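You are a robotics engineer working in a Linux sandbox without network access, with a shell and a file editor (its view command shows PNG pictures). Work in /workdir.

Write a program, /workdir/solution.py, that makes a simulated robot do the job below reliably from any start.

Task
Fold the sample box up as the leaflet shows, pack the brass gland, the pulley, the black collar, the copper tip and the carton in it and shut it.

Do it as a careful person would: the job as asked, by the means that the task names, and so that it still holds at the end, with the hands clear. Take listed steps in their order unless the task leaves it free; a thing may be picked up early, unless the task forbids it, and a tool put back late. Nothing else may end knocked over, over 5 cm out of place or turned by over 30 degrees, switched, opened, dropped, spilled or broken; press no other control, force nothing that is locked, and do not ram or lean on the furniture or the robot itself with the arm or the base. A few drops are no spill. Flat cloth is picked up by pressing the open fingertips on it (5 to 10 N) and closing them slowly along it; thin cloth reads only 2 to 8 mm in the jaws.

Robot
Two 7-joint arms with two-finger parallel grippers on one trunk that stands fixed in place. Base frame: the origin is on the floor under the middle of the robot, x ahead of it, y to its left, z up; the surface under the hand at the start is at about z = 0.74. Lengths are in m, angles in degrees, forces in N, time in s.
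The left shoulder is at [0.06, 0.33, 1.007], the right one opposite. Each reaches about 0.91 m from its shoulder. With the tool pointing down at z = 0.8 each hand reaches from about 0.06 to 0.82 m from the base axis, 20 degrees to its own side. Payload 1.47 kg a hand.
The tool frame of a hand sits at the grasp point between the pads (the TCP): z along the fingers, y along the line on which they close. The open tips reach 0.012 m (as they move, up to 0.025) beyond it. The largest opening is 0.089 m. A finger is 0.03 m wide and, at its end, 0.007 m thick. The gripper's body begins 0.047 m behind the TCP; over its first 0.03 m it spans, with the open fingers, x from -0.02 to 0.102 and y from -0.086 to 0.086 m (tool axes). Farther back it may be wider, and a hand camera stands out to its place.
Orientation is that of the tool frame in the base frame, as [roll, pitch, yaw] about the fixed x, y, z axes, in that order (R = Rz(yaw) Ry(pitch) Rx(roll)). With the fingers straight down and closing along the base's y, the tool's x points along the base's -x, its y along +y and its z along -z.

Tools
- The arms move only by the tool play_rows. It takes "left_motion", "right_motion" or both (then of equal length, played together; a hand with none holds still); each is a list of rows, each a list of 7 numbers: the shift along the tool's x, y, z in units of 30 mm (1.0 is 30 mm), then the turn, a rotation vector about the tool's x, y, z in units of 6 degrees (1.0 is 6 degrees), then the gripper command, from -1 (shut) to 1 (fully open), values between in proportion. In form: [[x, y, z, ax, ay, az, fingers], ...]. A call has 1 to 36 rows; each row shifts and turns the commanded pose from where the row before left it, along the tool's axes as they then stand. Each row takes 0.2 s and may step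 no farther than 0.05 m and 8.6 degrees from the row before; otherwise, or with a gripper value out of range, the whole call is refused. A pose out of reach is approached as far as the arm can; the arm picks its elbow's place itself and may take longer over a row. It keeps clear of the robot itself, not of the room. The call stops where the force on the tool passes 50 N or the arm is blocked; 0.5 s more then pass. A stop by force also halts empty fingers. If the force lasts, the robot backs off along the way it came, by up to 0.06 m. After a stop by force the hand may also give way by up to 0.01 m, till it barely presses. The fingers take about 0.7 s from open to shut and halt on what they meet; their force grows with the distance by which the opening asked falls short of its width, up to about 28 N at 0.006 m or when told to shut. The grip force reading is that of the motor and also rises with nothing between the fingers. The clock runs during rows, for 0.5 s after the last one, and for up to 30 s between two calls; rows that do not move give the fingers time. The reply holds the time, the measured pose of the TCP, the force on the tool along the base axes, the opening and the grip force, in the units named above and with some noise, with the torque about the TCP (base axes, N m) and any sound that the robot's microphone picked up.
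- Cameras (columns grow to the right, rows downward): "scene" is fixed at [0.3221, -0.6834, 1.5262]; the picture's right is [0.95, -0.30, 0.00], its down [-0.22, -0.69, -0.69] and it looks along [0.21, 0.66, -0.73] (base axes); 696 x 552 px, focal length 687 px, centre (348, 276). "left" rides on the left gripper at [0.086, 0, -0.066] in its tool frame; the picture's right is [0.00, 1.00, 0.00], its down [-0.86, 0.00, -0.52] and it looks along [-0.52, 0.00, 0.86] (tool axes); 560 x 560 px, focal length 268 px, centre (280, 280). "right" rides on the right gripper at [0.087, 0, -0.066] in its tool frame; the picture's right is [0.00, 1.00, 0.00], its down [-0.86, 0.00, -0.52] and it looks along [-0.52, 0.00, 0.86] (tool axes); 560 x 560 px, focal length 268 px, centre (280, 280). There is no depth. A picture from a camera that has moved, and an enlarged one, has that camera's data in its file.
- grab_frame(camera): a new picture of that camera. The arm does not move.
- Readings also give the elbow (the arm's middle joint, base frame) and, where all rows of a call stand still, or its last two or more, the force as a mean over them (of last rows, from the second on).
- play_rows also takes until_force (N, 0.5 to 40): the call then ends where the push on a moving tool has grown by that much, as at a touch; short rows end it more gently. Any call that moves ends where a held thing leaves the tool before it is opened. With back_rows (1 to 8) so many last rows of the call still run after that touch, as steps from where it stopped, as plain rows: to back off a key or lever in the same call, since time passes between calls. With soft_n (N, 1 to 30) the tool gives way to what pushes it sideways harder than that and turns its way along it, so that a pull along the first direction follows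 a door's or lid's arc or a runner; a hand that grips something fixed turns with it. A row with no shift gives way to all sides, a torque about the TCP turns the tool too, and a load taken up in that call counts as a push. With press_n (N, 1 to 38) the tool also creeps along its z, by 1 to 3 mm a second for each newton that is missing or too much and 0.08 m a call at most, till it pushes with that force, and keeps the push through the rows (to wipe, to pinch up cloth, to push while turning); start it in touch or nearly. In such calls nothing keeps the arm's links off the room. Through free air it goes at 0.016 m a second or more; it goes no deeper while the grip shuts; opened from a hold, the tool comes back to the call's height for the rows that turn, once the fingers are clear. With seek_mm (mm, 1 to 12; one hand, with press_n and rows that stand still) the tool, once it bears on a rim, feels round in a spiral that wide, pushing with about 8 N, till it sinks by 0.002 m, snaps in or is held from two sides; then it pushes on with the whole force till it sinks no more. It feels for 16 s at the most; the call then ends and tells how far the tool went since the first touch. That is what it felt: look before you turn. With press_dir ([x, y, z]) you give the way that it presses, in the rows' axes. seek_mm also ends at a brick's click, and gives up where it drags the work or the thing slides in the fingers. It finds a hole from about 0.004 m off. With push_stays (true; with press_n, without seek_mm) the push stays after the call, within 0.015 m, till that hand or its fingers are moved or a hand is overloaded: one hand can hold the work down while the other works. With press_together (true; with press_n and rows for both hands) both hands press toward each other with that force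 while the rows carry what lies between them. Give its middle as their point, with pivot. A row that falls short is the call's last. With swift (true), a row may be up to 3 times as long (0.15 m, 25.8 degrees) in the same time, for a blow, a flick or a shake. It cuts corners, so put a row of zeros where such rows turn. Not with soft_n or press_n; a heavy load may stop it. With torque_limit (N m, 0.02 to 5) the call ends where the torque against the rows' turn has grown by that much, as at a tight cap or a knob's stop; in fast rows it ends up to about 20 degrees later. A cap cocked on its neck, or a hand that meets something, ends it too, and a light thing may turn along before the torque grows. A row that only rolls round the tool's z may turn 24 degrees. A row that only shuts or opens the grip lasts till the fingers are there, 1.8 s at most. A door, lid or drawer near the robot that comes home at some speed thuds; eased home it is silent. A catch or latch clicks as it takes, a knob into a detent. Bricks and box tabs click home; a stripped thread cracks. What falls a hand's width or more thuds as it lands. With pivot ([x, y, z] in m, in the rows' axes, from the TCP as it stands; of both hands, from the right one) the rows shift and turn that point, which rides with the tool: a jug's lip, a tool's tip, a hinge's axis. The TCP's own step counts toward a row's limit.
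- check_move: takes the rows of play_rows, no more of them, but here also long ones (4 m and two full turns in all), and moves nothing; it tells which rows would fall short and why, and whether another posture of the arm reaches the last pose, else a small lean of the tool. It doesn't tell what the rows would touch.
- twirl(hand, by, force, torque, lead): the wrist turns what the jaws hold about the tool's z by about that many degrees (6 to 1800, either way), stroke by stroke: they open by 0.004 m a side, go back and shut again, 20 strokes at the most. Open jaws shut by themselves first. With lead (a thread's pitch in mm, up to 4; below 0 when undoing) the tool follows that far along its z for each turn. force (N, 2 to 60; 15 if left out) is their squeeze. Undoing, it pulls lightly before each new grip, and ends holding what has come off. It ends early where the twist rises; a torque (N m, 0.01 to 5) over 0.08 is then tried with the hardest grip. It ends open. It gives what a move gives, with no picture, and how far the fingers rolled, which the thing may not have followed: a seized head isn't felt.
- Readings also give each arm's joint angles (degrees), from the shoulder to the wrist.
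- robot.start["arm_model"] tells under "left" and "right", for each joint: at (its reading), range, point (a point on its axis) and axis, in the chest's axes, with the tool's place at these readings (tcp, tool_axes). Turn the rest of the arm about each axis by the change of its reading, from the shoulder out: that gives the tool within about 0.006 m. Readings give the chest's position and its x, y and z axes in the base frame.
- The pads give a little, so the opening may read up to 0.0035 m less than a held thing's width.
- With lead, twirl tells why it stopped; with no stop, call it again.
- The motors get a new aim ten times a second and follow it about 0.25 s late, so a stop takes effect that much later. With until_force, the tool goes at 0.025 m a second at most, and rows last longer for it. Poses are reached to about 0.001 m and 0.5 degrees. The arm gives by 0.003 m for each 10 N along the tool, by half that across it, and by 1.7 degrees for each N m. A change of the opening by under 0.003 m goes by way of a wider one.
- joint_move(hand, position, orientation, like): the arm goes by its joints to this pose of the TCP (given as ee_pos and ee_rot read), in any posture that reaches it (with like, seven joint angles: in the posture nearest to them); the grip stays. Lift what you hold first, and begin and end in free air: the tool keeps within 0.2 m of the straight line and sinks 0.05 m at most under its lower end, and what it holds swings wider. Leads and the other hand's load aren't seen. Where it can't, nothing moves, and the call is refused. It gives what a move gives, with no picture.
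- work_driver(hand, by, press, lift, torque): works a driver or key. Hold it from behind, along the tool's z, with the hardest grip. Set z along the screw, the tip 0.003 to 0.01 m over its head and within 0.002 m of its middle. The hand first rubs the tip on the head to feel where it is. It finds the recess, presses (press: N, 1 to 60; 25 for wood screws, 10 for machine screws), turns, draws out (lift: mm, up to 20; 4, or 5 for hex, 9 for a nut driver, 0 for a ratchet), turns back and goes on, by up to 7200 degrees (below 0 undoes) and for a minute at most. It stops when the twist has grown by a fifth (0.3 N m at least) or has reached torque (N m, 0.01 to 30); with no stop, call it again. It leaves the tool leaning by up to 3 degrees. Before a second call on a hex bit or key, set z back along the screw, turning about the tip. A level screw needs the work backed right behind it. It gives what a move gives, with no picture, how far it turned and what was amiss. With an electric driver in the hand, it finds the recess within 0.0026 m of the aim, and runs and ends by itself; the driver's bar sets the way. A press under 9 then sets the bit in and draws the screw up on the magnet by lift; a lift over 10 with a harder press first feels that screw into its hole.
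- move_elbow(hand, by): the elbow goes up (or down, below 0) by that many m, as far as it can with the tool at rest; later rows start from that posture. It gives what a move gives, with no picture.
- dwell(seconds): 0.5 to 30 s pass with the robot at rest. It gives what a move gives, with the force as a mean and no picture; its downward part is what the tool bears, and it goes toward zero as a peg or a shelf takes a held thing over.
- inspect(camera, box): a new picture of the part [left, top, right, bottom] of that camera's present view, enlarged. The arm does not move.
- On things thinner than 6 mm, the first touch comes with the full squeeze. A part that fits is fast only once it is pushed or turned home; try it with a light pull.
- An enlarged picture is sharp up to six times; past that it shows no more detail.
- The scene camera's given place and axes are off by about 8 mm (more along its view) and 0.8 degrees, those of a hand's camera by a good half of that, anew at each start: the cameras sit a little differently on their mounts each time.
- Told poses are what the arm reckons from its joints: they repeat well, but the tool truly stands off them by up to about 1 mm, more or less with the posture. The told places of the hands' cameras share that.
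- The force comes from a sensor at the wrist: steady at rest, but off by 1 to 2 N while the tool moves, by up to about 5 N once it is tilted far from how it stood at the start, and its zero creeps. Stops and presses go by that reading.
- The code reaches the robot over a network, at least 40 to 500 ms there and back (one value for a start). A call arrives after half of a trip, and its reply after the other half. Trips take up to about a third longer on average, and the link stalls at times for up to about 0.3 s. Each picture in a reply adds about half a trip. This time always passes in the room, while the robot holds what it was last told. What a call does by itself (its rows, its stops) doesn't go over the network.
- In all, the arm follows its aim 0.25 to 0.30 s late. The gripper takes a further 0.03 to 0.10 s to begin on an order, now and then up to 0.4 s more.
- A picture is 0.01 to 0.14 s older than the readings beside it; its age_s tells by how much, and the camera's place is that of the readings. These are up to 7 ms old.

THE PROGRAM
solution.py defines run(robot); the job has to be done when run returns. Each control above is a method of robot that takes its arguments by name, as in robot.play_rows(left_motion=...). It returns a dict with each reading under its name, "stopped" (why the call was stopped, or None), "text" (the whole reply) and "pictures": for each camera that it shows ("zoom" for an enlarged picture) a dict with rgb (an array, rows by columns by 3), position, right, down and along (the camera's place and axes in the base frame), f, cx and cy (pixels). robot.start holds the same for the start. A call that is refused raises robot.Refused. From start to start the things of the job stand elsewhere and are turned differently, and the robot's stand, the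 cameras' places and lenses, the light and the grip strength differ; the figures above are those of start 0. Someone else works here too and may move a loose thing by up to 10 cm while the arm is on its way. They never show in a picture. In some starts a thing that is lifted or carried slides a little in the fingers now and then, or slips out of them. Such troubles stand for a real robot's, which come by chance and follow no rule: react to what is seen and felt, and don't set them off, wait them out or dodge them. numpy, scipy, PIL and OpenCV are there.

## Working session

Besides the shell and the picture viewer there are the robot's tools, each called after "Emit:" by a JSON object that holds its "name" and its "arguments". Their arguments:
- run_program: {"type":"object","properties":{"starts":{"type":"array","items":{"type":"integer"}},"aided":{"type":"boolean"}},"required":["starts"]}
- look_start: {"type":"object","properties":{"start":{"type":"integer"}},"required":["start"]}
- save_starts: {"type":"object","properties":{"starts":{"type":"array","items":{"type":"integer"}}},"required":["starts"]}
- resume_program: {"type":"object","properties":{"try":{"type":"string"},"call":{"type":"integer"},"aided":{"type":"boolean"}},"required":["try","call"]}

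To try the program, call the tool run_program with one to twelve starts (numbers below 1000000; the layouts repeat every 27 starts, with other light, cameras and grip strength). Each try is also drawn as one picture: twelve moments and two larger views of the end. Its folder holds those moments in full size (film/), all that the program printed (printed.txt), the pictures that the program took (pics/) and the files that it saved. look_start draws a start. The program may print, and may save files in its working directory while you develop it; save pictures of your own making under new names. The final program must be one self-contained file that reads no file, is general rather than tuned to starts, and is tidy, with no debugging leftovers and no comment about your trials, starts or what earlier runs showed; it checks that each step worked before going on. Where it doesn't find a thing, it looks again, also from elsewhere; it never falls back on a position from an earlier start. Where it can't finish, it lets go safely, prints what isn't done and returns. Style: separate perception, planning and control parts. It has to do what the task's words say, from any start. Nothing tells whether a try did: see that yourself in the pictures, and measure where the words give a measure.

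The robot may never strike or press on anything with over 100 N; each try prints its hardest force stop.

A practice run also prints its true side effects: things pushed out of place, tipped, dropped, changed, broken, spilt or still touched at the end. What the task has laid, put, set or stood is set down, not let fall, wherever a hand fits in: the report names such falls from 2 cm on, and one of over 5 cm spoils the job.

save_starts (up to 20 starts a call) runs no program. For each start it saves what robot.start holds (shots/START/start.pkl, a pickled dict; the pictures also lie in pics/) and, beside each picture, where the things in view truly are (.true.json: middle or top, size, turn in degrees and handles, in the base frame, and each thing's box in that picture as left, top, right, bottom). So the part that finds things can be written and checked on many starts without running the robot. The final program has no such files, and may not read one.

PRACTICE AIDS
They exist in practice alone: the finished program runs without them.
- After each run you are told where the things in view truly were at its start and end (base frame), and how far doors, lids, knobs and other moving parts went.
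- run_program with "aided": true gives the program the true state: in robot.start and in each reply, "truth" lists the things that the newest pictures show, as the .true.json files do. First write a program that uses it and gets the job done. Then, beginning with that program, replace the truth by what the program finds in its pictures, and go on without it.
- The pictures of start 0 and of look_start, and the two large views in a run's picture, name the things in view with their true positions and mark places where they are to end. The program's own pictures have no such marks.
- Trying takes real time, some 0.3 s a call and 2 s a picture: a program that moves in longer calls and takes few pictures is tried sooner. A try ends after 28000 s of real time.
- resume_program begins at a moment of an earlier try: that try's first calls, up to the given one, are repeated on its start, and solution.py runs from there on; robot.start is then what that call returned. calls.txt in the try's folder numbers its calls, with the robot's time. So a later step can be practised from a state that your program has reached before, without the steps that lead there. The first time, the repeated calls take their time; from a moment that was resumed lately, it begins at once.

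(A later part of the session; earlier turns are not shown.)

```bash
cd /workdir && cat src/5_control.py
```

```text
# ======================================================================================================
# Control
# ======================================================================================================

MAX_ROWS = 36
MAX_TURN = 8.0
GIVE = 0.55
UPRIGHT_ARM_JOINTS = [4, -3, 0, 98, 0, 85, 0]


class Slipped(Trouble):
    """A part left the fingers."""


class OutOfReach(Trouble):
    """An arm has come to the end of its reach or of a joint."""


class Arms:
    """Turns poses in the base frame into rows, and keeps track of where each hand has been told to be."""

    def __init__(self, robot):
        self.robot, self.reply = robot, robot.start
        self.aim = {hand: self.measured(hand) for hand in HANDS}
        self.force_zero = {hand: np.zeros(3) for hand in HANDS}
        self.carrying = None
        self.clicks = 0

    def measured(self, hand):
        return Pose(1000 * vec(*self.reply[hand + "_ee_pos"]),
                    Rotation.from_euler("xyz", self.reply[hand + "_ee_rot"], degrees=True).as_matrix(),
                    min(1000 * self.reply[hand + "_finger_gap"], 89))

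    def force(self, hand):
        return vec(*self.reply[hand + "_ft_force"]) - self.force_zero[hand]

    def picture(self, hand):
        return self.robot.grab_frame(camera=hand)["pictures"][hand]

    def steps(self, hand, poses, stride, free):
        """Cuts the way through the poses into rows. In free air the hand turns the way its wrist allows."""
        last, way = self.aim[hand], []
        joint = SIGN[hand] * self.reply[hand + "_joint angles"][6]
        twisted = joint + wrap(twist(hand, last) - joint)
        for pose in poses:
            (lean, side), (next_lean, next_side) = lean_and_heading(last.axes), lean_and_heading(pose.axes)
            roll = wrap(next_side - side)
            twisted += roll - wrap(heading(wrist_offset(hand, pose)) - heading(wrist_offset(hand, last)))
            if free and abs(twisted) > 180:
                roll, twisted = roll - 360 * np.sign(twisted), wrap(twisted)
            bend = np.linalg.norm(next_lean - lean)
            count = int(max(np.linalg.norm(pose.tcp - last.tcp) / stride, (abs(roll) + bend) / MAX_TURN)) + 1
            for t in np.arange(1, count + 1) / count:
                tilt = Rotation.from_rotvec(np.radians(lean + t * (next_lean - lean))).as_matrix()
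                way.append(Pose(last.tcp + t * (pose.tcp - last.tcp), tilt @ tool_axes(bearing(side + t * roll)),
                                last.gap + t * (pose.gap - last.gap)))
            last = pose
        gap = self.aim[hand].gap
        for index, pose in enumerate(way):
            gap = pose.gap if abs(pose.gap - gap) > 3.05 or pose.gap == 0 else gap
            way[index] = pose._replace(gap=gap)
        return way

    def rows(self, hand, way):
        rows = []
        for last, pose in zip([self.aim[hand]] + way, way):
            rotation = Rotation.from_matrix(last.axes.T @ pose.axes).as_rotvec(degrees=True)
            rows.append([*((pose.tcp - last.tcp) @ last.axes / 30), *(rotation / 6), min(pose.gap / 44.5 - 1, 1)])
        return np.array(rows).tolist()

    def play(self, paths, stride=40, free=False, **options):
        """Moves the hands through their poses. Tells whether a touch that was asked for ended the move."""
        ways = {hand: self.steps(hand, poses, stride, free) for hand, poses in paths.items()}
        length = max(map(len, ways.values())) + free
        ways = {hand: way + way[-1:] * (length - len(way)) for hand, way in ways.items()}
        done = 0
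        while done < length:
            batch = {hand: way[done:done + MAX_ROWS] for hand, way in ways.items()}
            try:
                self.reply = self.robot.play_rows(
                    **{hand + "_motion": self.rows(hand, way) for hand, way in batch.items()}, **options)
            except self.robot.Refused as refusal:
                raise Trouble(f"a move was refused: {refusal}") from refusal
            self.clicks += sum(heard.count("click") for heard in re.findall("heard:.*", self.reply["text"]))
            stop = self.reply["stopped"]
            if not stop:
                self.check_reach({hand: way[-1] for hand, way in batch.items()})
                for hand, way in batch.items():
                    self.arrive(hand, way[-1], free and done + MAX_ROWS >= length, options)
                done += MAX_ROWS
                continue
            row = int((re.findall(r"row (\d+)", stop) or [1])[0])
            touched = "as much as was asked" in stop
            for hand, way in batch.items():
                self.halt(hand, way[:row], touched)
            if touched:
                return True
            if "held thing left" not in stop:
                raise Trouble(stop)
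            if self.carrying:
                raise Slipped(f"the {self.carrying} left the fingers")
            return self.play({hand: way[done + row - 1:] for hand, way in ways.items()}, stride, free, **options)
        return False

    def check_reach(self, targets):
        short = re.search(r"(left|right) hand out of reach", self.reply["text"])
        if short and any(np.linalg.norm(self.measured(hand).tcp - target.tcp) > 5 for hand, target in targets.items()):
            self.aim.update({hand: self.measured(hand)._replace(gap=target.gap) for hand, target in targets.items()})
            raise OutOfReach(f"the {short[1]} hand does not reach a pose")

    def arrive(self, hand, target, free, options):
        """Corrects the reckoning of the told pose by the measured one, where that can be done."""
        measured, force = self.measured(hand), self.force(hand)
        miss = measured.tcp - target.tcp
        self.aim[hand] = target
        if "press_n" in options:
            direction = target.axes @ options["press_dir"]
            self.aim[hand] = shifted(target, direction * (direction @ (miss - GIVE * force)))
        elif free:
            self.force_zero[hand] = self.force_zero[hand] + force
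            error = Rotation.from_matrix(target.axes.T @ measured.axes).as_rotvec()
            trust = 1 if np.linalg.norm(miss) > 1.2 else 0.3
            self.aim[hand] = Pose(target.tcp + trust * miss,
                                  target.axes @ Rotation.from_rotvec(0.3 * error).as_matrix(), target.gap)
        elif np.linalg.norm(miss - GIVE * force) > 2 + 0.4 * np.linalg.norm(force):
            self.aim[hand] = shifted(target, miss - GIVE * force)

    def halt(self, hand, way, on_line):
        """After a stop the told pose is the measured one or, after a touch, the nearest one on the way."""
        measured, nearest = self.measured(hand), []
        for last, pose in zip([self.aim[hand]] + way, way):
            leg = pose.tcp - last.tcp
            nearest.append(shifted(pose, -leg * np.clip((pose.tcp - measured.tcp) @ leg / max(leg @ leg, 1e-9), 0, 1)))
        self.aim[hand] = (min(nearest, key=lambda pose: np.linalg.norm(pose.tcp - measured.tcp)) if on_line
                          else measured._replace(gap=way[-1].gap))

    def travel(self, frame, **paths):
        """Moves one hand or both through free air."""
        self.play({hand: [placed(frame, pose) for pose in poses] for hand, poses in paths.items()}, 45, True)

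    def is_wound(self, hand):
        """Whether the shoulder's joints have wound up against each other, which costs reach."""
        return abs(self.reply[hand + "_joint angles"][2]) > 50

    def unwind(self, hand):
        """With the upper arm upright, these joints can turn back while the tool stays nearly at rest."""
        self.travel(ROOM, **{hand: [raised(Hand(self, hand, ROOM).aim, 200), upright_arm_pose(hand)]})
        self.reply = self.robot.move_elbow(hand=hand, by=0.3)
        self.reply = self.robot.joint_move(hand=hand, position=self.reply[hand + "_ee_pos"],
                                           orientation=self.reply[hand + "_ee_rot"], like=UPRIGHT_ARM_JOINTS)
        self.aim[hand] = self.measured(hand)._replace(gap=self.aim[hand].gap)


class Hand:
    """One hand, with poses and directions given in a frame on the table."""

    def __init__(self, arms, name, frame):
        self.arms, self.name, self.frame = arms, name, frame

    @property
    def aim(self):
        return seen_from(self.frame, self.arms.aim[self.name])

    @property
    def pose(self):
        return seen_from(self.frame, self.arms.measured(self.name))

    @property
    def force(self):
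        return self.arms.force(self.name) @ self.frame.axes

    def travel(self, *poses):
        self.arms.travel(self.frame, **{self.name: poses})

    def move(self, *poses, stride=40, **options):
        return self.arms.play({self.name: [placed(self.frame, pose) for pose in poses]}, stride, **options)

    def feel(self, shift, force):
        """Moves slowly, at most that far, and tells whether it touched something."""
        return self.move(shifted(self.aim, shift), stride=4, until_force=force)

    def press(self, direction, force, poses=None, **options):
        direction = (direction / np.linalg.norm(direction)) @ self.aim.axes
        self.move(*(poses or [self.aim] * 6), press_n=force, press_dir=direction.tolist(), **options)

    def grip(self, gap):
        self.move(*[self.aim._replace(gap=gap)] * 2)
        return self.pose.gap

    def rise(self, height):
        """Goes straight up or, where the arm cannot, up and a little toward the shoulder."""
        try:
            self.travel(raised(self.aim, max(height, tip_of(self.aim)[2])))
        except OutOfReach:
            inward = bearing(heading(self.frame.to_local(shoulder(self.name)) - self.aim.tcp))
            self.travel(raised(shifted(self.aim, 70 * inward), height))

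    @contextmanager
    def holding_down(self, pose, force, brace=0 * U, height=CARD):
        """Presses the card on the table, braced toward a side. The press is slanted toward the shoulder,
        because the arm gives away from it under the load."""
        self.travel(raised(pose, 85), pose)
        outward = bearing(heading(wrist_offset(self.name, self.arms.aim[self.name])) - self.frame.yaw)
        direction = -W - 0.55 * outward + 0.2 * brace
        self.press(direction, force / np.linalg.norm(direction), [self.aim] * 8, push_stays=True)
        if not height - 5 < tip_of(self.pose)[2] < tip_of(pose)[2] or self.force[2] < force / 2:
            raise Trouble("the card is not held down")
        yield
        self.move(shifted(pose, -5 * direction), stride=10)
        self.rise(85)

    def pinch(self, pose, opening, thickness):
        """Comes along the fingers, shuts them, and checks that they hold that much card."""
        self.travel(shifted(pose, -60 * pose.axes[:, 2], opening))
        self.move(pose._replace(gap=opening), stride=20)
        self.shut_on(thickness)

    def shut_on(self, thickness):
        gap = self.grip(0)
        if not thickness - 1.6 < gap < thickness + 2.5:
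            raise Trouble(f"the fingers hold {gap:.1f} mm instead of {thickness:.0f} mm of card")

    def unpinch(self, opening=30, distance=60):
        self.grip(opening)
        self.travel(shifted(self.aim, -distance * self.aim.axes[:, 2]))

    def lift_edge(self, crease, camera, angle):
        """Presses a pad on a panel's free edge and lifts it by friction. Gives the crease where it was felt."""
        start = edge_pose(crease, camera, angle)
        self.travel(raised(start, 80), raised(start, 36))
        if not self.feel(-39 * W, 2) or tip_of(self.pose, crease.outward)[2] > 2.5:
            raise Trouble("the fingertip does not find the table beside the card")
        self.move(shifted(self.aim, -0.5 * W))
        if not self.feel(-16 * crease.outward, 5):
            raise Trouble("the fingertip does not find the card's edge")
        self.press(-crease.outward, 13)
        felt = (tip_of(self.pose, crease.outward) - crease.hinge) @ crease.outward - crease.length * cos(angle)
        crease = crease._replace(hinge=crease.hinge + np.clip(felt + 1, -6, 6) * crease.outward)

        def edge(a):
            return crease.length * (crease.outward * cos(a) + W * sin(a))
        for low, high in itertools.pairwise(np.linspace(angle, 60, 5)):
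            arc = [shifted(self.aim, edge(a) - edge(low)) for a in np.linspace(low, high, 5)[1:]]
            self.press(-edge((low + high) / 2), 13, arc)
            if np.linalg.norm(tip_of(self.pose, crease.outward) - crease.hinge) < crease.length - 9:
                raise Trouble("the card's edge slid off the pad")
        self.travel(shifted(self.aim, 38 * crease.outward))
        return crease

    def fold_over(self, crease, camera, angle, limit, force):
        """Folds a panel from `angle` on past upright, so that it springs back to about upright."""
        if angle < 22:
            crease, angle = self.lift_edge(crease, camera, angle), 28
        else:
            self.travel(raised(shifted(pad_push(crease, camera, angle), 14 * crease.outward), 80))
        self.move(shifted(pad_push(crease, camera, angle), 8 * crease.outward))
        self.move(*[pad_push(crease, camera, a) for a in np.append(np.arange(angle, limit, 8), limit)])
        if force:
            self.press(-crease.outward * sin(limit) + W * cos(limit), force)
        self.move(*[pad_push(crease, camera, a, 26) for a in np.linspace(limit - 10, 0.42 * limit, 7)])
        self.rise(80)
```

```bash
cd /workdir && cat src/6_job.py
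```

```text
# ======================================================================================================
# The job
# ======================================================================================================

TRIES = 5
LOOKS = 4
STROKES = 8
CARRY_HEIGHT = 58
TRAVEL_HEIGHT = 150
SHUT = 176


class Scene:
    """What is known of the table, the box and the parts, and the looks that keep it up to date."""

    def __init__(self, arms):
        self.arms = arms
        self.eyes = {hand: Eye() for hand in HANDS}
        self.table = self.box = None
        self.folds, self.parts = {}, {}
        self.springy = set()

    def view(self, hand):
        screens = [solid @ pose.axes.T + pose.tcp
                   for pose in map(self.arms.measured, HANDS) for solid in gripper_solids(pose.gap)]
        return View(self.arms.picture(hand), self.eyes[hand], screens)

    def views_from(self, frame, pose_of):
        self.arms.travel(frame, **{hand: [pose_of(hand)] for hand in HANDS})
        return [self.view(hand) for hand in HANDS]

    def overview(self, aside=0):
        """Six views from high above the table."""
        self.arms.travel(ROOM, **{hand: [raised(Hand(self.arms, hand, ROOM).aim, 320)] for hand in HANDS})
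        return [view for x, camera in ((550, U), (550, -U), (340, -U)) for view in self.views_from(
            ROOM, lambda hand: Pose(vec(x, (225 + aside) * SIGN[hand], 340), tool_axes(camera), 89))]

    def survey(self, aside):
        views = self.overview(aside)
        for eye in self.eyes.values():
            eye.learn_colours([view for view in views if view.eye is eye])
        rough = search_box(views, {})
        if rough is None:
            raise Trouble("the blank is not seen")
        self.box, fit = calibrate(views, rough, 4)
        self.table = find_table(views, self.box)
        if fit.agreement < 0.5 or self.table is None:
            raise Trouble("the blank and the table are not seen clearly")
        self.parts = {}
        for name in PARTS:
            self.spot(name, views)
        for name in PARTS:
            if name not in self.parts:
                self.search(name)

    def calibrate_closely(self, u):
        views = [view for inward in (False, True)
                 for view in self.views_from(self.box, lambda hand: watch_pose(hand, u, inward))]
        self.locate_box(views)
        self.box, _ = calibrate(views, self.box, 2)

    def watch(self, u, creases=()):
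        """Looks at the box from both sides: where it is, and how far these creases are folded."""
        inward = "back wall" not in self.folds
        self.locate_box(self.views_from(self.box, lambda hand: watch_pose(hand, u, inward)), creases)

    def locate_box(self, views, creases=()):
        yaws = self.box.yaw + (np.arange(-45, 46, 3) if self.folds else np.arange(0, 360, 3))
        if not self.fit(views, self.box, creases):
            if not self.fit(views, search_box(views, self.folds, yaws), creases):
                views = self.overview()
                if not self.fit(views, search_box(views, self.folds, yaws), creases):
                    raise Trouble("the box is not found")

    def fit(self, views, rough, creases):
        if rough is None:
            return False
        place, folds = fit_box(views, rough, self.folds, searches=(16, 8))[0], dict(self.folds)
        for name in creases:
            folds[name] = measure_fold(views, place, folds, name)
        place, angles, fit = fit_box(views, place, folds, sorted(self.springy.union(creases)))
        if fit.agreement > 0.5 and fit.count > 40:
            self.box, self.folds = place._replace(yaw=wrap(place.yaw)), {**folds, **angles}
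            return True
        return False

    def solids(self, without):
        """Everything on the table that a hand has to keep clear of."""
        return (standing_solids(self.table) + [self.box.to_base(solid) for solid in joined(box_solids(self.folds))]
                + self.other_parts(without))

    def other_parts(self, name):
        return [solid for other, place in self.parts.items() if other != name
                for solid in part_solids(other, place, self.floor(place))]

    def floor(self, place):
        """The height of what a part at this place stands on."""
        point = self.box.to_local(place.to_base(np.zeros(3)))
        flat = [solid for solid in joined(box_solids(self.folds)) if solid[:, 2].max() < 2 * CARD]
        return CARD if clearance(point, flat) <= 0 else 0.0

    def spot(self, name, views, near=None):
        """Finds a part in these views, anywhere on the table or near a place."""
        grid = Grid.around(near.xy, 150) if near else Grid(150, 1000, -800, 800)
        others = [part_solids(other, place)[0] for other, place in self.parts.items() if other != name]
        place = search_part(views, name, grid, self.table, others)
        if place is None:
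            return False
        view = min(views, key=lambda view: np.linalg.norm(view.position[:2] - place.xy))
        fitted, fit = fit_part(view, name, place, self.floor(place))
        self.parts[name] = fitted if fit.count > 8 and fit.agreement > 0.3 else place
        return True

    def search(self, name):
        """Looks for a part all over the table."""
        if not any(self.spot(name, self.overview(aside)) for aside in (0, 150, -60)):
            raise Trouble(f"the {name} is not found")

    def holds(self, name):
        return lies_in_box(name, self.parts[name], self.box)


class Job:
    def __init__(self, robot):
        self.arms = Arms(robot)
        self.scene = Scene(self.arms)
        self.stations = self.station = None
        self.packed = set()

    def steps(self):
        """The leaflet's steps in its order; the lid's wings and flap are creased while it still lies flat."""
        steps = [("find the blank and the parts", self.survey), ("make room to fold", self.make_room)]
        steps += [(f"fold the {hand} side up", partial(self.fold_side, hand)) for hand in HANDS]
        steps += [(f"fold the {hand} ears in", partial(self.fold_ears, hand)) for hand in HANDS[::-1]]
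        steps += [("raise the front wall", self.raise_front), ("lock the front wall", self.lock_front),
                  ("pull the box nearer", partial(self.drag_to, 1))]
        steps += [(f"crease the {hand} wing", partial(self.fold_wing, hand)) for hand in HANDS]
        steps += [("crease the flap", self.fold_flap), ("raise the back wall", self.raise_back),
                  ("set the box ready for packing", partial(self.drag_to, 2))]
        steps += [(f"pack the {name}", partial(self.pack, name)) for name in SLOTS]
        return steps + [("shut the lid", self.shut_lid)]

    def carry_out(self, title, step):
        """Runs a step until its own checks pass. Tells whether they did."""
        for _ in range(TRIES):
            try:
                self.unwind()
                step()
                return True
            except Exception as trouble:
                print(f"{title}: {trouble}")
                self.recover()
        return False

    def recover(self):
        """Lets go, takes the hands clear and looks at the box again."""
        try:
            self.let_go()
            if self.station:
                self.watch(*self.scene.springy)
        except Exception as trouble:
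            print(f"while taking the hands clear: {trouble}")

    def let_go(self):
        for hand in self.hands(ROOM):
            if self.arms.carrying and hand.aim.gap == 0 and hand.pose.gap > 20:
                hand.feel((3 - tip_of(hand.aim)[2]) * W, 3)
                self.arms.carrying = None
            if hand.aim.gap == 0 and hand.pose.gap > 1.5:
                hand.grip(hand.pose.gap + 14)
            hand.rise(TRAVEL_HEIGHT)
        self.arms.carrying = None

    def unwind(self):
        for hand in filter(self.arms.is_wound, HANDS):
            self.spread()
            self.arms.unwind(hand)

    def leave(self):
        self.let_go()
        self.spread()
        self.arms.travel(ROOM, **{hand: [rest_pose(hand)] for hand in HANDS})

    def hands(self, frame=None, first="left"):
        return [Hand(self.arms, name, frame or self.scene.box) for name in (first, OTHER[first])]

    def spread(self):
        """Lifts the hands and moves them apart, so that they can turn."""
        paths = {}
        for hand in self.hands(self.scene.box if self.station else ROOM):
            s, above = SIGN[hand.name], raised(hand.aim, max(tip_of(hand.aim)[2], 135))
            paths[hand.name] = [above, shifted(above, s * V * max(130 - s * above.tcp[1], 0))]
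        self.arms.travel(hand.frame, **paths)

    def watch(self, *creases):
        self.spread()
        self.scene.watch(self.station.watch_u, creases)

    def stand_by(self, **poses):
        """Takes each hand beside the box, high up, turned as for the pose it will go to."""
        self.arms.travel(self.scene.box, **{hand: [
            tip_pose((min(pose.tcp[0], 150), 130 * SIGN[hand], 130), pose.axes, pose.gap)]
            for hand, pose in poses.items()})

    def expect(self, crease, angle, least):
        """Looks whether a crease that was just folded has come to rest near that angle."""
        self.scene.folds[crease] = angle
        self.scene.springy.add(crease)
        self.watch(crease)
        if self.scene.folds[crease] < least:
            raise Trouble(f"the {crease} stands at {self.scene.folds[crease]:.0f} degrees only")

    # --- getting ready ------------------------------------------------------------------------------------

    def survey(self):
        self.scene.survey(0 if self.scene.box is None else 60)
        self.stations = choose_stations(self.scene.table, self.scene.box)

    def make_room(self):
        scene, goal = self.scene, self.stations[0].place
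        self.clear(work_area(self.stations) + swept_area(plan_slide(scene.box, goal, scene.table)))
        self.slide(goal)
        scene.calibrate_closely(self.stations[0].watch_u)
        self.station = self.stations[0]

    def clear(self, area):
        """Puts aside the parts that stand in the area, and those that only a leaning hand reaches."""
        scene = self.scene
        while True:
            grasps = {name: self.plan_grasp(name) for name, place in scene.parts.items()}
            due = [name for name, grasp in grasps.items() if grasp.lean or clearance(
                np.vstack(part_solids(name, scene.parts[name])), area) < 0]
            if not due:
                return
            name = max(due, key=lambda name: clearance(
                gripper_points(placed(ROOM, grasps[name].pose)), scene.solids(name)))
            self.park(name, area)

    def slide(self, goal):
        """Slides the flat blank to its place, stroke by stroke, under the shut fingertips of both hands."""
        scene = self.scene
        for _ in range(STROKES):
            self.spread()
            x, y, _ = np.clip(scene.box.to_base(56 * U), (380, -120, 0), (540, 120, 0))
            scene.locate_box(scene.views_from(
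                ROOM, lambda hand: Pose(vec(x, y + 130 * SIGN[hand], 230), tool_axes(U), 88)))
            if np.linalg.norm(scene.box.xy - goal.xy) < 8 and abs(scene.box.yaw) < 2.5:
                return
            way = plan_slide(scene.box, goal, scene.table)
            stroke = plan_stroke(way, scene.table)
            self.arms.play({name: [raised(poses[0], TABLE_Z + h) for h in (80, 38)] for name, poses in stroke.items()},
                           45, True)
            if self.arms.play({name: [shifted(poses[0], 3 * W)] for name, poses in stroke.items()}, until_force=4):
                raise Trouble("something lies on the blank")
            pressing = dict(press_n=18, press_dir=[0, 0, 1])
            self.arms.play({name: [self.arms.aim[name]] * 7 for name in HANDS}, **pressing)
            self.arms.play({name: [raised(pose, tip_of(self.arms.aim[name])[2]) for pose in poses]
                            for name, poses in stroke.items()}, 6, **pressing)
            self.arms.play({name: [shifted(self.arms.aim[name], 15 * W)] for name in HANDS})
            scene.box = way[len(stroke["left"]) - 1]
        raise Trouble("the blank does not follow the fingers")

    def drag_to(self, stage):
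        """Moves the box by its front wall."""
        goal = self.stations[stage].place
        if np.linalg.norm(self.scene.box.xy - goal.xy) > 8 or abs(self.scene.box.yaw) > 3:
            grip, hand = double_wall_grip(0, 20), self.hands()[1]
            self.arms.travel(self.scene.box, left=[shifted(watch_pose("left", 0), 150 * V)])
            hand.pinch(grip, 40, 3 * CARD)
            self.scene.box, hand = goal, Hand(self.arms, "right", goal)
            hand.move(grip, stride=20)
            hand.unpinch(40)
        self.station = self.stations[stage]
        self.watch()
        if np.linalg.norm(self.scene.box.xy - goal.xy) > 12:
            raise Trouble("the box has not come to its place")

    # --- folding ------------------------------------------------------------------------------------------

    def fold_panel(self, name, crease, camera, holding, limit, force):
        """One hand holds the card down, the other folds a panel over."""
        pusher, holder = self.hands(first=name.split()[0] if name != "flap" else "left")
        self.stand_by(**{pusher.name: edge_pose(crease, camera), holder.name: holding})
        pusher.travel(raised(edge_pose(crease, camera), 110))
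        angle = self.scene.folds.setdefault(name, 0)
        self.scene.springy.add(name)
        with holder.holding_down(holding, 28, crease.outward):
            pusher.fold_over(crease, camera, max(angle, 0), limit, force)

    def fold_side(self, hand):
        self.fold_panel(f"{hand} side", SIDE[hand], U, holder_pose(OTHER[hand], 0), 138, 20)
        self.scene.folds.update({f"{hand} front ear": -8, f"{hand} back ear": -8})
        self.expect(f"{hand} side", 78, 64)

    def fold_ears(self, side):
        hand, holder = self.hands(first=side)
        holding, folds = holder_pose(holder.name, 0), self.scene.folds
        self.stand_by(**{side: holding._replace(gap=48), holder.name: holding})
        with holder.holding_down(holding, 25):
            for end, ear in ((-1, f"{side} front ear"), (1, f"{side} back ear")):
                if folds[ear] < 85:
                    sweep, pinch, release = ear_poses(side, end, folds[f"{side} side"])
                    hand.travel(raised(sweep[0], 80), sweep[0])
                    hand.move(*sweep[1:], pinch)
                    hand.shut_on(2 * CARD)
                    hand.move(release[0], *release)
                    folds[ear] = 92
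        self.watch()

    def raise_front(self):
        """Creases the inner wall and then, gripping it, the front wall."""
        holder, hand = self.hands()
        folds = self.scene.folds
        self.stand_by(left=front_holder_pose(), right=edge_pose(INNER_WALL, -V))
        hand.travel(raised(edge_pose(INNER_WALL, -V), 110))
        self.scene.springy |= {"front wall", "inner wall"}
        folds.update({name: max(folds.get(name, 0), 0) for name in ("front wall", "inner wall")})
        with holder.holding_down(front_holder_pose(), 40, -U):
            if folds["inner wall"] < 15:
                hand.lift_edge(INNER_WALL, -V, folds["inner wall"])
            else:
                hand.travel(raised(shifted(inner_wall_push(24, 60), -14 * U), 80))
            hand.move(shifted(inner_wall_push(24, 60), -8 * U))
            hand.move(*[inner_wall_push(angle, 60 if angle < 60 else 50) for angle in range(24, 81, 8)])
            hand.move(*[inner_wall_grip(6, 78, gap) for gap in (40, 28, 16, 6, 0)])
            hand.shut_on(CARD)
            arc = [(6, 78), (20, 72), (40, 60), (60, 48), (74, 38), (84, 28)]
            hand.move(*[inner_wall_grip(*angles) for angles in arc + [(70, 34), (46, 38)]], stride=6)
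            hand.unpinch(30, 40)
        folds.update({"wall top": 7, "inner wall": 36})
        self.expect("front wall", 36, 15)

    def lock_front(self):
        """With one side held upright, the front wall stops at its edge and leaves the other side free to follow."""
        holder, hand = self.hands()
        holding, way, folds = side_grip(holder.name, 25, 22, U, 15), roll_over_poses(), self.scene.folds
        self.stand_by(left=holding, right=way[0])
        hand.travel(raised(way[0], 110))
        holder.pinch(holding, 46, CARD)
        self.arms.clicks = 0
        try:
            hand.travel(way[0])
            hand.move(*way[1:5], stride=6)
            folds.update({"front wall": 50, "wall top": 22, "inner wall": 70})
            hand.move(*way[5:], double_wall_grip(-15, 17), stride=2.5)
            if not 2.5 * CARD < hand.grip(0) < 6 * CARD:
                raise Trouble("the inner wall has not come down")
            holder.unpinch()
            self.press_tabs_home()
        finally:
            hand.unpinch(76)
        folds.update({"front wall": 90, "wall top": 88, "inner wall": 92, "left side": 90, "right side": 90})
        self.scene.springy.clear()
        self.watch()

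    def press_tabs_home(self):
        """While one hand pinches the double wall and eases off, the other presses on its top."""
        frame = self.scene.box
        outer_face = tip_of(self.hands()[1].pose, -U)[0]
        self.scene.box = Place(*frame.to_base((outer_face - DOUBLE_WALL_U + 1.5 * CARD) * U)[:2], frame.yaw)
        presser, hand = self.hands()
        for _ in range(TRIES):
            with presser.holding_down(latch_pose(), 35, height=48):
                for gap in (6, 7, 7.5, 8, 8.5, 9):
                    hand.move(*[hand.aim._replace(gap=gap)] * 4)
                    if self.arms.clicks >= 2:
                        hand.grip(13)
                        return
                    if hand.grip(0) > 4 * CARD:
                        break
        raise Trouble("the tabs do not click into their slots")

    def fold_wing(self, hand):
        self.fold_panel(f"{hand} wing", WING[hand], U, holder_pose(OTHER[hand], 190), 140, 25)
        self.expect(f"{hand} wing", 91, 82)

    def fold_flap(self):
        """The flap is creased less than the wings: its spring against the front wall will hold the lid shut."""
        self.fold_panel("flap", FLAP, V, flap_holder_pose(), 118, 0)
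        self.expect("flap", 57, 40)

    def raise_back(self):
        hand, holder = self.hands()
        holding = side_grip(holder.name, -32, 18, -U, -8)
        self.stand_by(**{hand.name: wing_grip(hand.name, 0), holder.name: holding})
        holder.pinch(holding, 40, CARD)
        hand.pinch(wing_grip(hand.name, 0), 40, CARD)
        hand.move(*[wing_grip(hand.name, angle) for angle in [*range(5, 96, 5), *range(90, 39, -10)]])
        hand.unpinch()
        holder.unpinch()
        self.station = self.station._replace(watch_u=0)
        self.expect("back wall", 31, 20)

    # --- moving the parts ---------------------------------------------------------------------------------

    def work_alone(self, name):
        """Gives this hand the table: the other one goes to its rest."""
        hand, other = self.hands(ROOM, name)
        if np.linalg.norm(other.aim.tcp - rest_pose(other.name).tcp) > 10:
            other.travel(raised(other.aim, max(tip_of(other.aim)[2], TRAVEL_HEIGHT)), rest_pose(other.name))
        hand.rise(TRAVEL_HEIGHT)
        return hand

    def plan_grasp(self, name):
        place = self.scene.parts[name]
        return plan_grasp(name, place, self.scene.floor(place), self.scene.solids(name))

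    def approach(self, name):
        """Looks at a part from just above until it is where it was thought to be. Gives the grasp for it."""
        scene, part = self.scene, PARTS[name]
        for _ in range(LOOKS):
            grasp, believed = self.plan_grasp(name), scene.parts[name]
            hand, pose = self.work_alone(grasp.hand), grasp.pose._replace(gap=grasp.opening)
            hand.travel(raised(pose, TRAVEL_HEIGHT), raised(pose, 75))
            if not scene.spot(name, [scene.view(hand.name)], believed):
                scene.search(name)
            found = scene.parts[name]
            roll = wrap(found.yaw - believed.yaw, part.period) if part.period else 0
            if np.linalg.norm(found.xy - believed.xy) < 6 and abs(roll) < 10:
                return grasp._replace(
                    pose=Pose(pose.tcp + (*(found.xy - believed.xy), 0), turn(W, roll) @ pose.axes, pose.gap))
        raise Trouble(f"the {name} is not seen steadily")

    def pick(self, name, grasp):
        """Lifts a part. Gives the pose in which the hand would hold it on the table."""
        hand, pose, part = Hand(self.arms, grasp.hand, ROOM), grasp.pose, PARTS[name]
        floor = self.scene.floor(self.scene.parts[name])
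        hand.move(raised(pose, 55))
        if hand.move(pose, until_force=4) and hand.pose.tcp[2] > pose.tcp[2] + 3:
            raise Trouble(f"the fingers touch something beside the {name}")
        if not part.width - 5 < hand.grip(0) < part.width + 7:
            raise Trouble(f"the {name} is not in the fingers")
        self.arms.carrying = name
        hand.move(shifted(hand.aim, (CARRY_HEIGHT - floor) * W), stride=20)
        return shifted(pose, -floor * W, 0)

    def put_down(self, hand, name, way, pose):
        """Carries the part along a way and lowers it till it stands."""
        try:
            hand.travel(*[raised(p, CARRY_HEIGHT + GRIP_HEIGHT[name])._replace(gap=0)
                          for p in [hand.aim, *way, pose]])
            if hand.pose.gap < PARTS[name].width - 5:
                raise Slipped(f"the {name} left the fingers")
            height = np.inf
            while hand.move(shifted(pose, -5 * W, 0), until_force=2.5) and hand.pose.tcp[2] < height - 1.5:
                height = hand.pose.tcp[2]
                if height < pose.tcp[2] + 2:
                    break
        finally:
            self.scene.parts[name] = Place(*hand.frame.to_base(tip_of(hand.pose))[:2],
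                                           hand.frame.yaw + lean_and_heading(hand.pose.axes)[1])
        if hand.pose.tcp[2] > pose.tcp[2] + 10:
            return False
        self.arms.carrying = None
        hand.grip(hand.pose.gap + 7)
        hand.move(shifted(hand.aim, 30 * W), stride=15)
        hand.rise(100)
        return True

    def set_aside(self, hand, name, pose, area):
        scene, start = self.scene, tip_of(pose)[:2]
        spot = parking_spot(hand, start, scene.table, area, scene.other_parts(name))
        if not self.put_down(Hand(self.arms, hand, ROOM), name, [], shifted(pose, (*(spot - start), 0))):
            raise Trouble(f"something is in the way of the {name}")

    def park(self, name, area):
        grasp = self.approach(name)
        self.set_aside(grasp.hand, name, self.pick(name, grasp), area)

    def put_in(self, name):
        """Takes a part into the box from the side, clear of the lid. One that has slid into it is set down anew."""
        scene, grasp = self.scene, self.approach(name)
        if scene.holds(name) and grasp.room < 1:
            return
        hand, pose = Hand(self.arms, grasp.hand, scene.box), plan_packing(grasp.hand, name, scene.box,
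                                                                          scene.other_parts(name))
        self.pick(name, grasp)
        if not self.put_down(hand, name, way_into_box(hand.aim, pose), pose):
            on_table = seen_from(ROOM, placed(scene.box, shifted(pose, -CARD * W)))
            self.set_aside(hand.name, name, on_table, work_area([self.station]))
            raise Trouble(f"the {name} does not go down into the box")

    def pack(self, name):
        """Packs this part, and again any earlier one that is no longer seen in the box."""
        scene, due = self.scene, list(SLOTS)[:list(SLOTS).index(name) + 1]
        for part in due:
            if part not in self.packed:
                self.put_in(part)
                self.packed.add(part)
        self.watch()
        self.work_alone("left")
        self.arms.travel(scene.box, left=[look_in_pose()])
        view = scene.view("left")
        for part in due:
            if not scene.spot(part, [view], scene.parts[part]) or not scene.holds(part):
                self.packed.remove(part)
        if len(self.packed) < len(due):
            raise Trouble("not seen in the box: " + ", ".join(part for part in due if part not in self.packed))

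    # --- shutting -----------------------------------------------------------------------------------------

    def shut_lid(self):
        self.watch()
        pusher, holder = self.hands()
        folds = self.scene.folds
        if folds["back wall"] + folds.setdefault("lid", 0) > SHUT:
            return
        back, start = folds["back wall"], min(folds["back wall"] + folds["lid"], 120)
        way = [lid_push(np.interp(angle, (start, start + 69), (back, 89)), angle) for angle in np.arange(start, 137, 5)]
        holding, backstop = side_grip(holder.name, -25, 35, U, -45), backstop_pose()
        self.stand_by(left=way[0], right=holding)
        holder.pinch(holding, 30, CARD)
        pusher.travel(raised(pusher.aim, 190), raised(shifted(way[0], 22 * U), 190), shifted(way[0], 14 * U))
        self.scene.springy.add("lid")
        pusher.move(*way)
        holder.unpinch(20, 50)
        holder.travel(tip_pose((-40, -170, 90), tool_axes(U, -U, 20), 30), shifted(backstop, (25, -160, 45)),
                      shifted(backstop, (25, 0, 6)))
        holder.move(backstop, stride=10)
        pusher.move(*[lid_push(89, angle) for angle in (142, 148, 155)])
        for pose in tuck_poses():
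            pusher.move(pose, pose)
            if np.linalg.norm(pusher.force) > 20:
                raise Trouble("the lid does not go down")
        pusher.move(shifted(pusher.aim, 15 * W), stride=8)
        pusher.rise(135)
        holder.travel(shifted(holder.aim, 25 * U), shifted(backstop, (25, -130, 45)))
        folds.update({"back wall": 88, "flap": 90, "left wing": 90, "right wing": 90})
        self.scene.springy = {"back wall"}
        self.expect("lid", 92, 0)
        if self.scene.folds["back wall"] + self.scene.folds["lid"] < SHUT:
            raise Trouble("the lid has sprung up again")


def run(robot):
    job = Job(robot)
    left_to_do = job.steps()
    while left_to_do and job.carry_out(*left_to_do[0]):
        left_to_do.pop(0)
    job.carry_out("take the hands clear", job.leave)
    print("Not done: " + "; ".join(title for title, _ in left_to_do) if left_to_do else "The box is packed and shut.")
```

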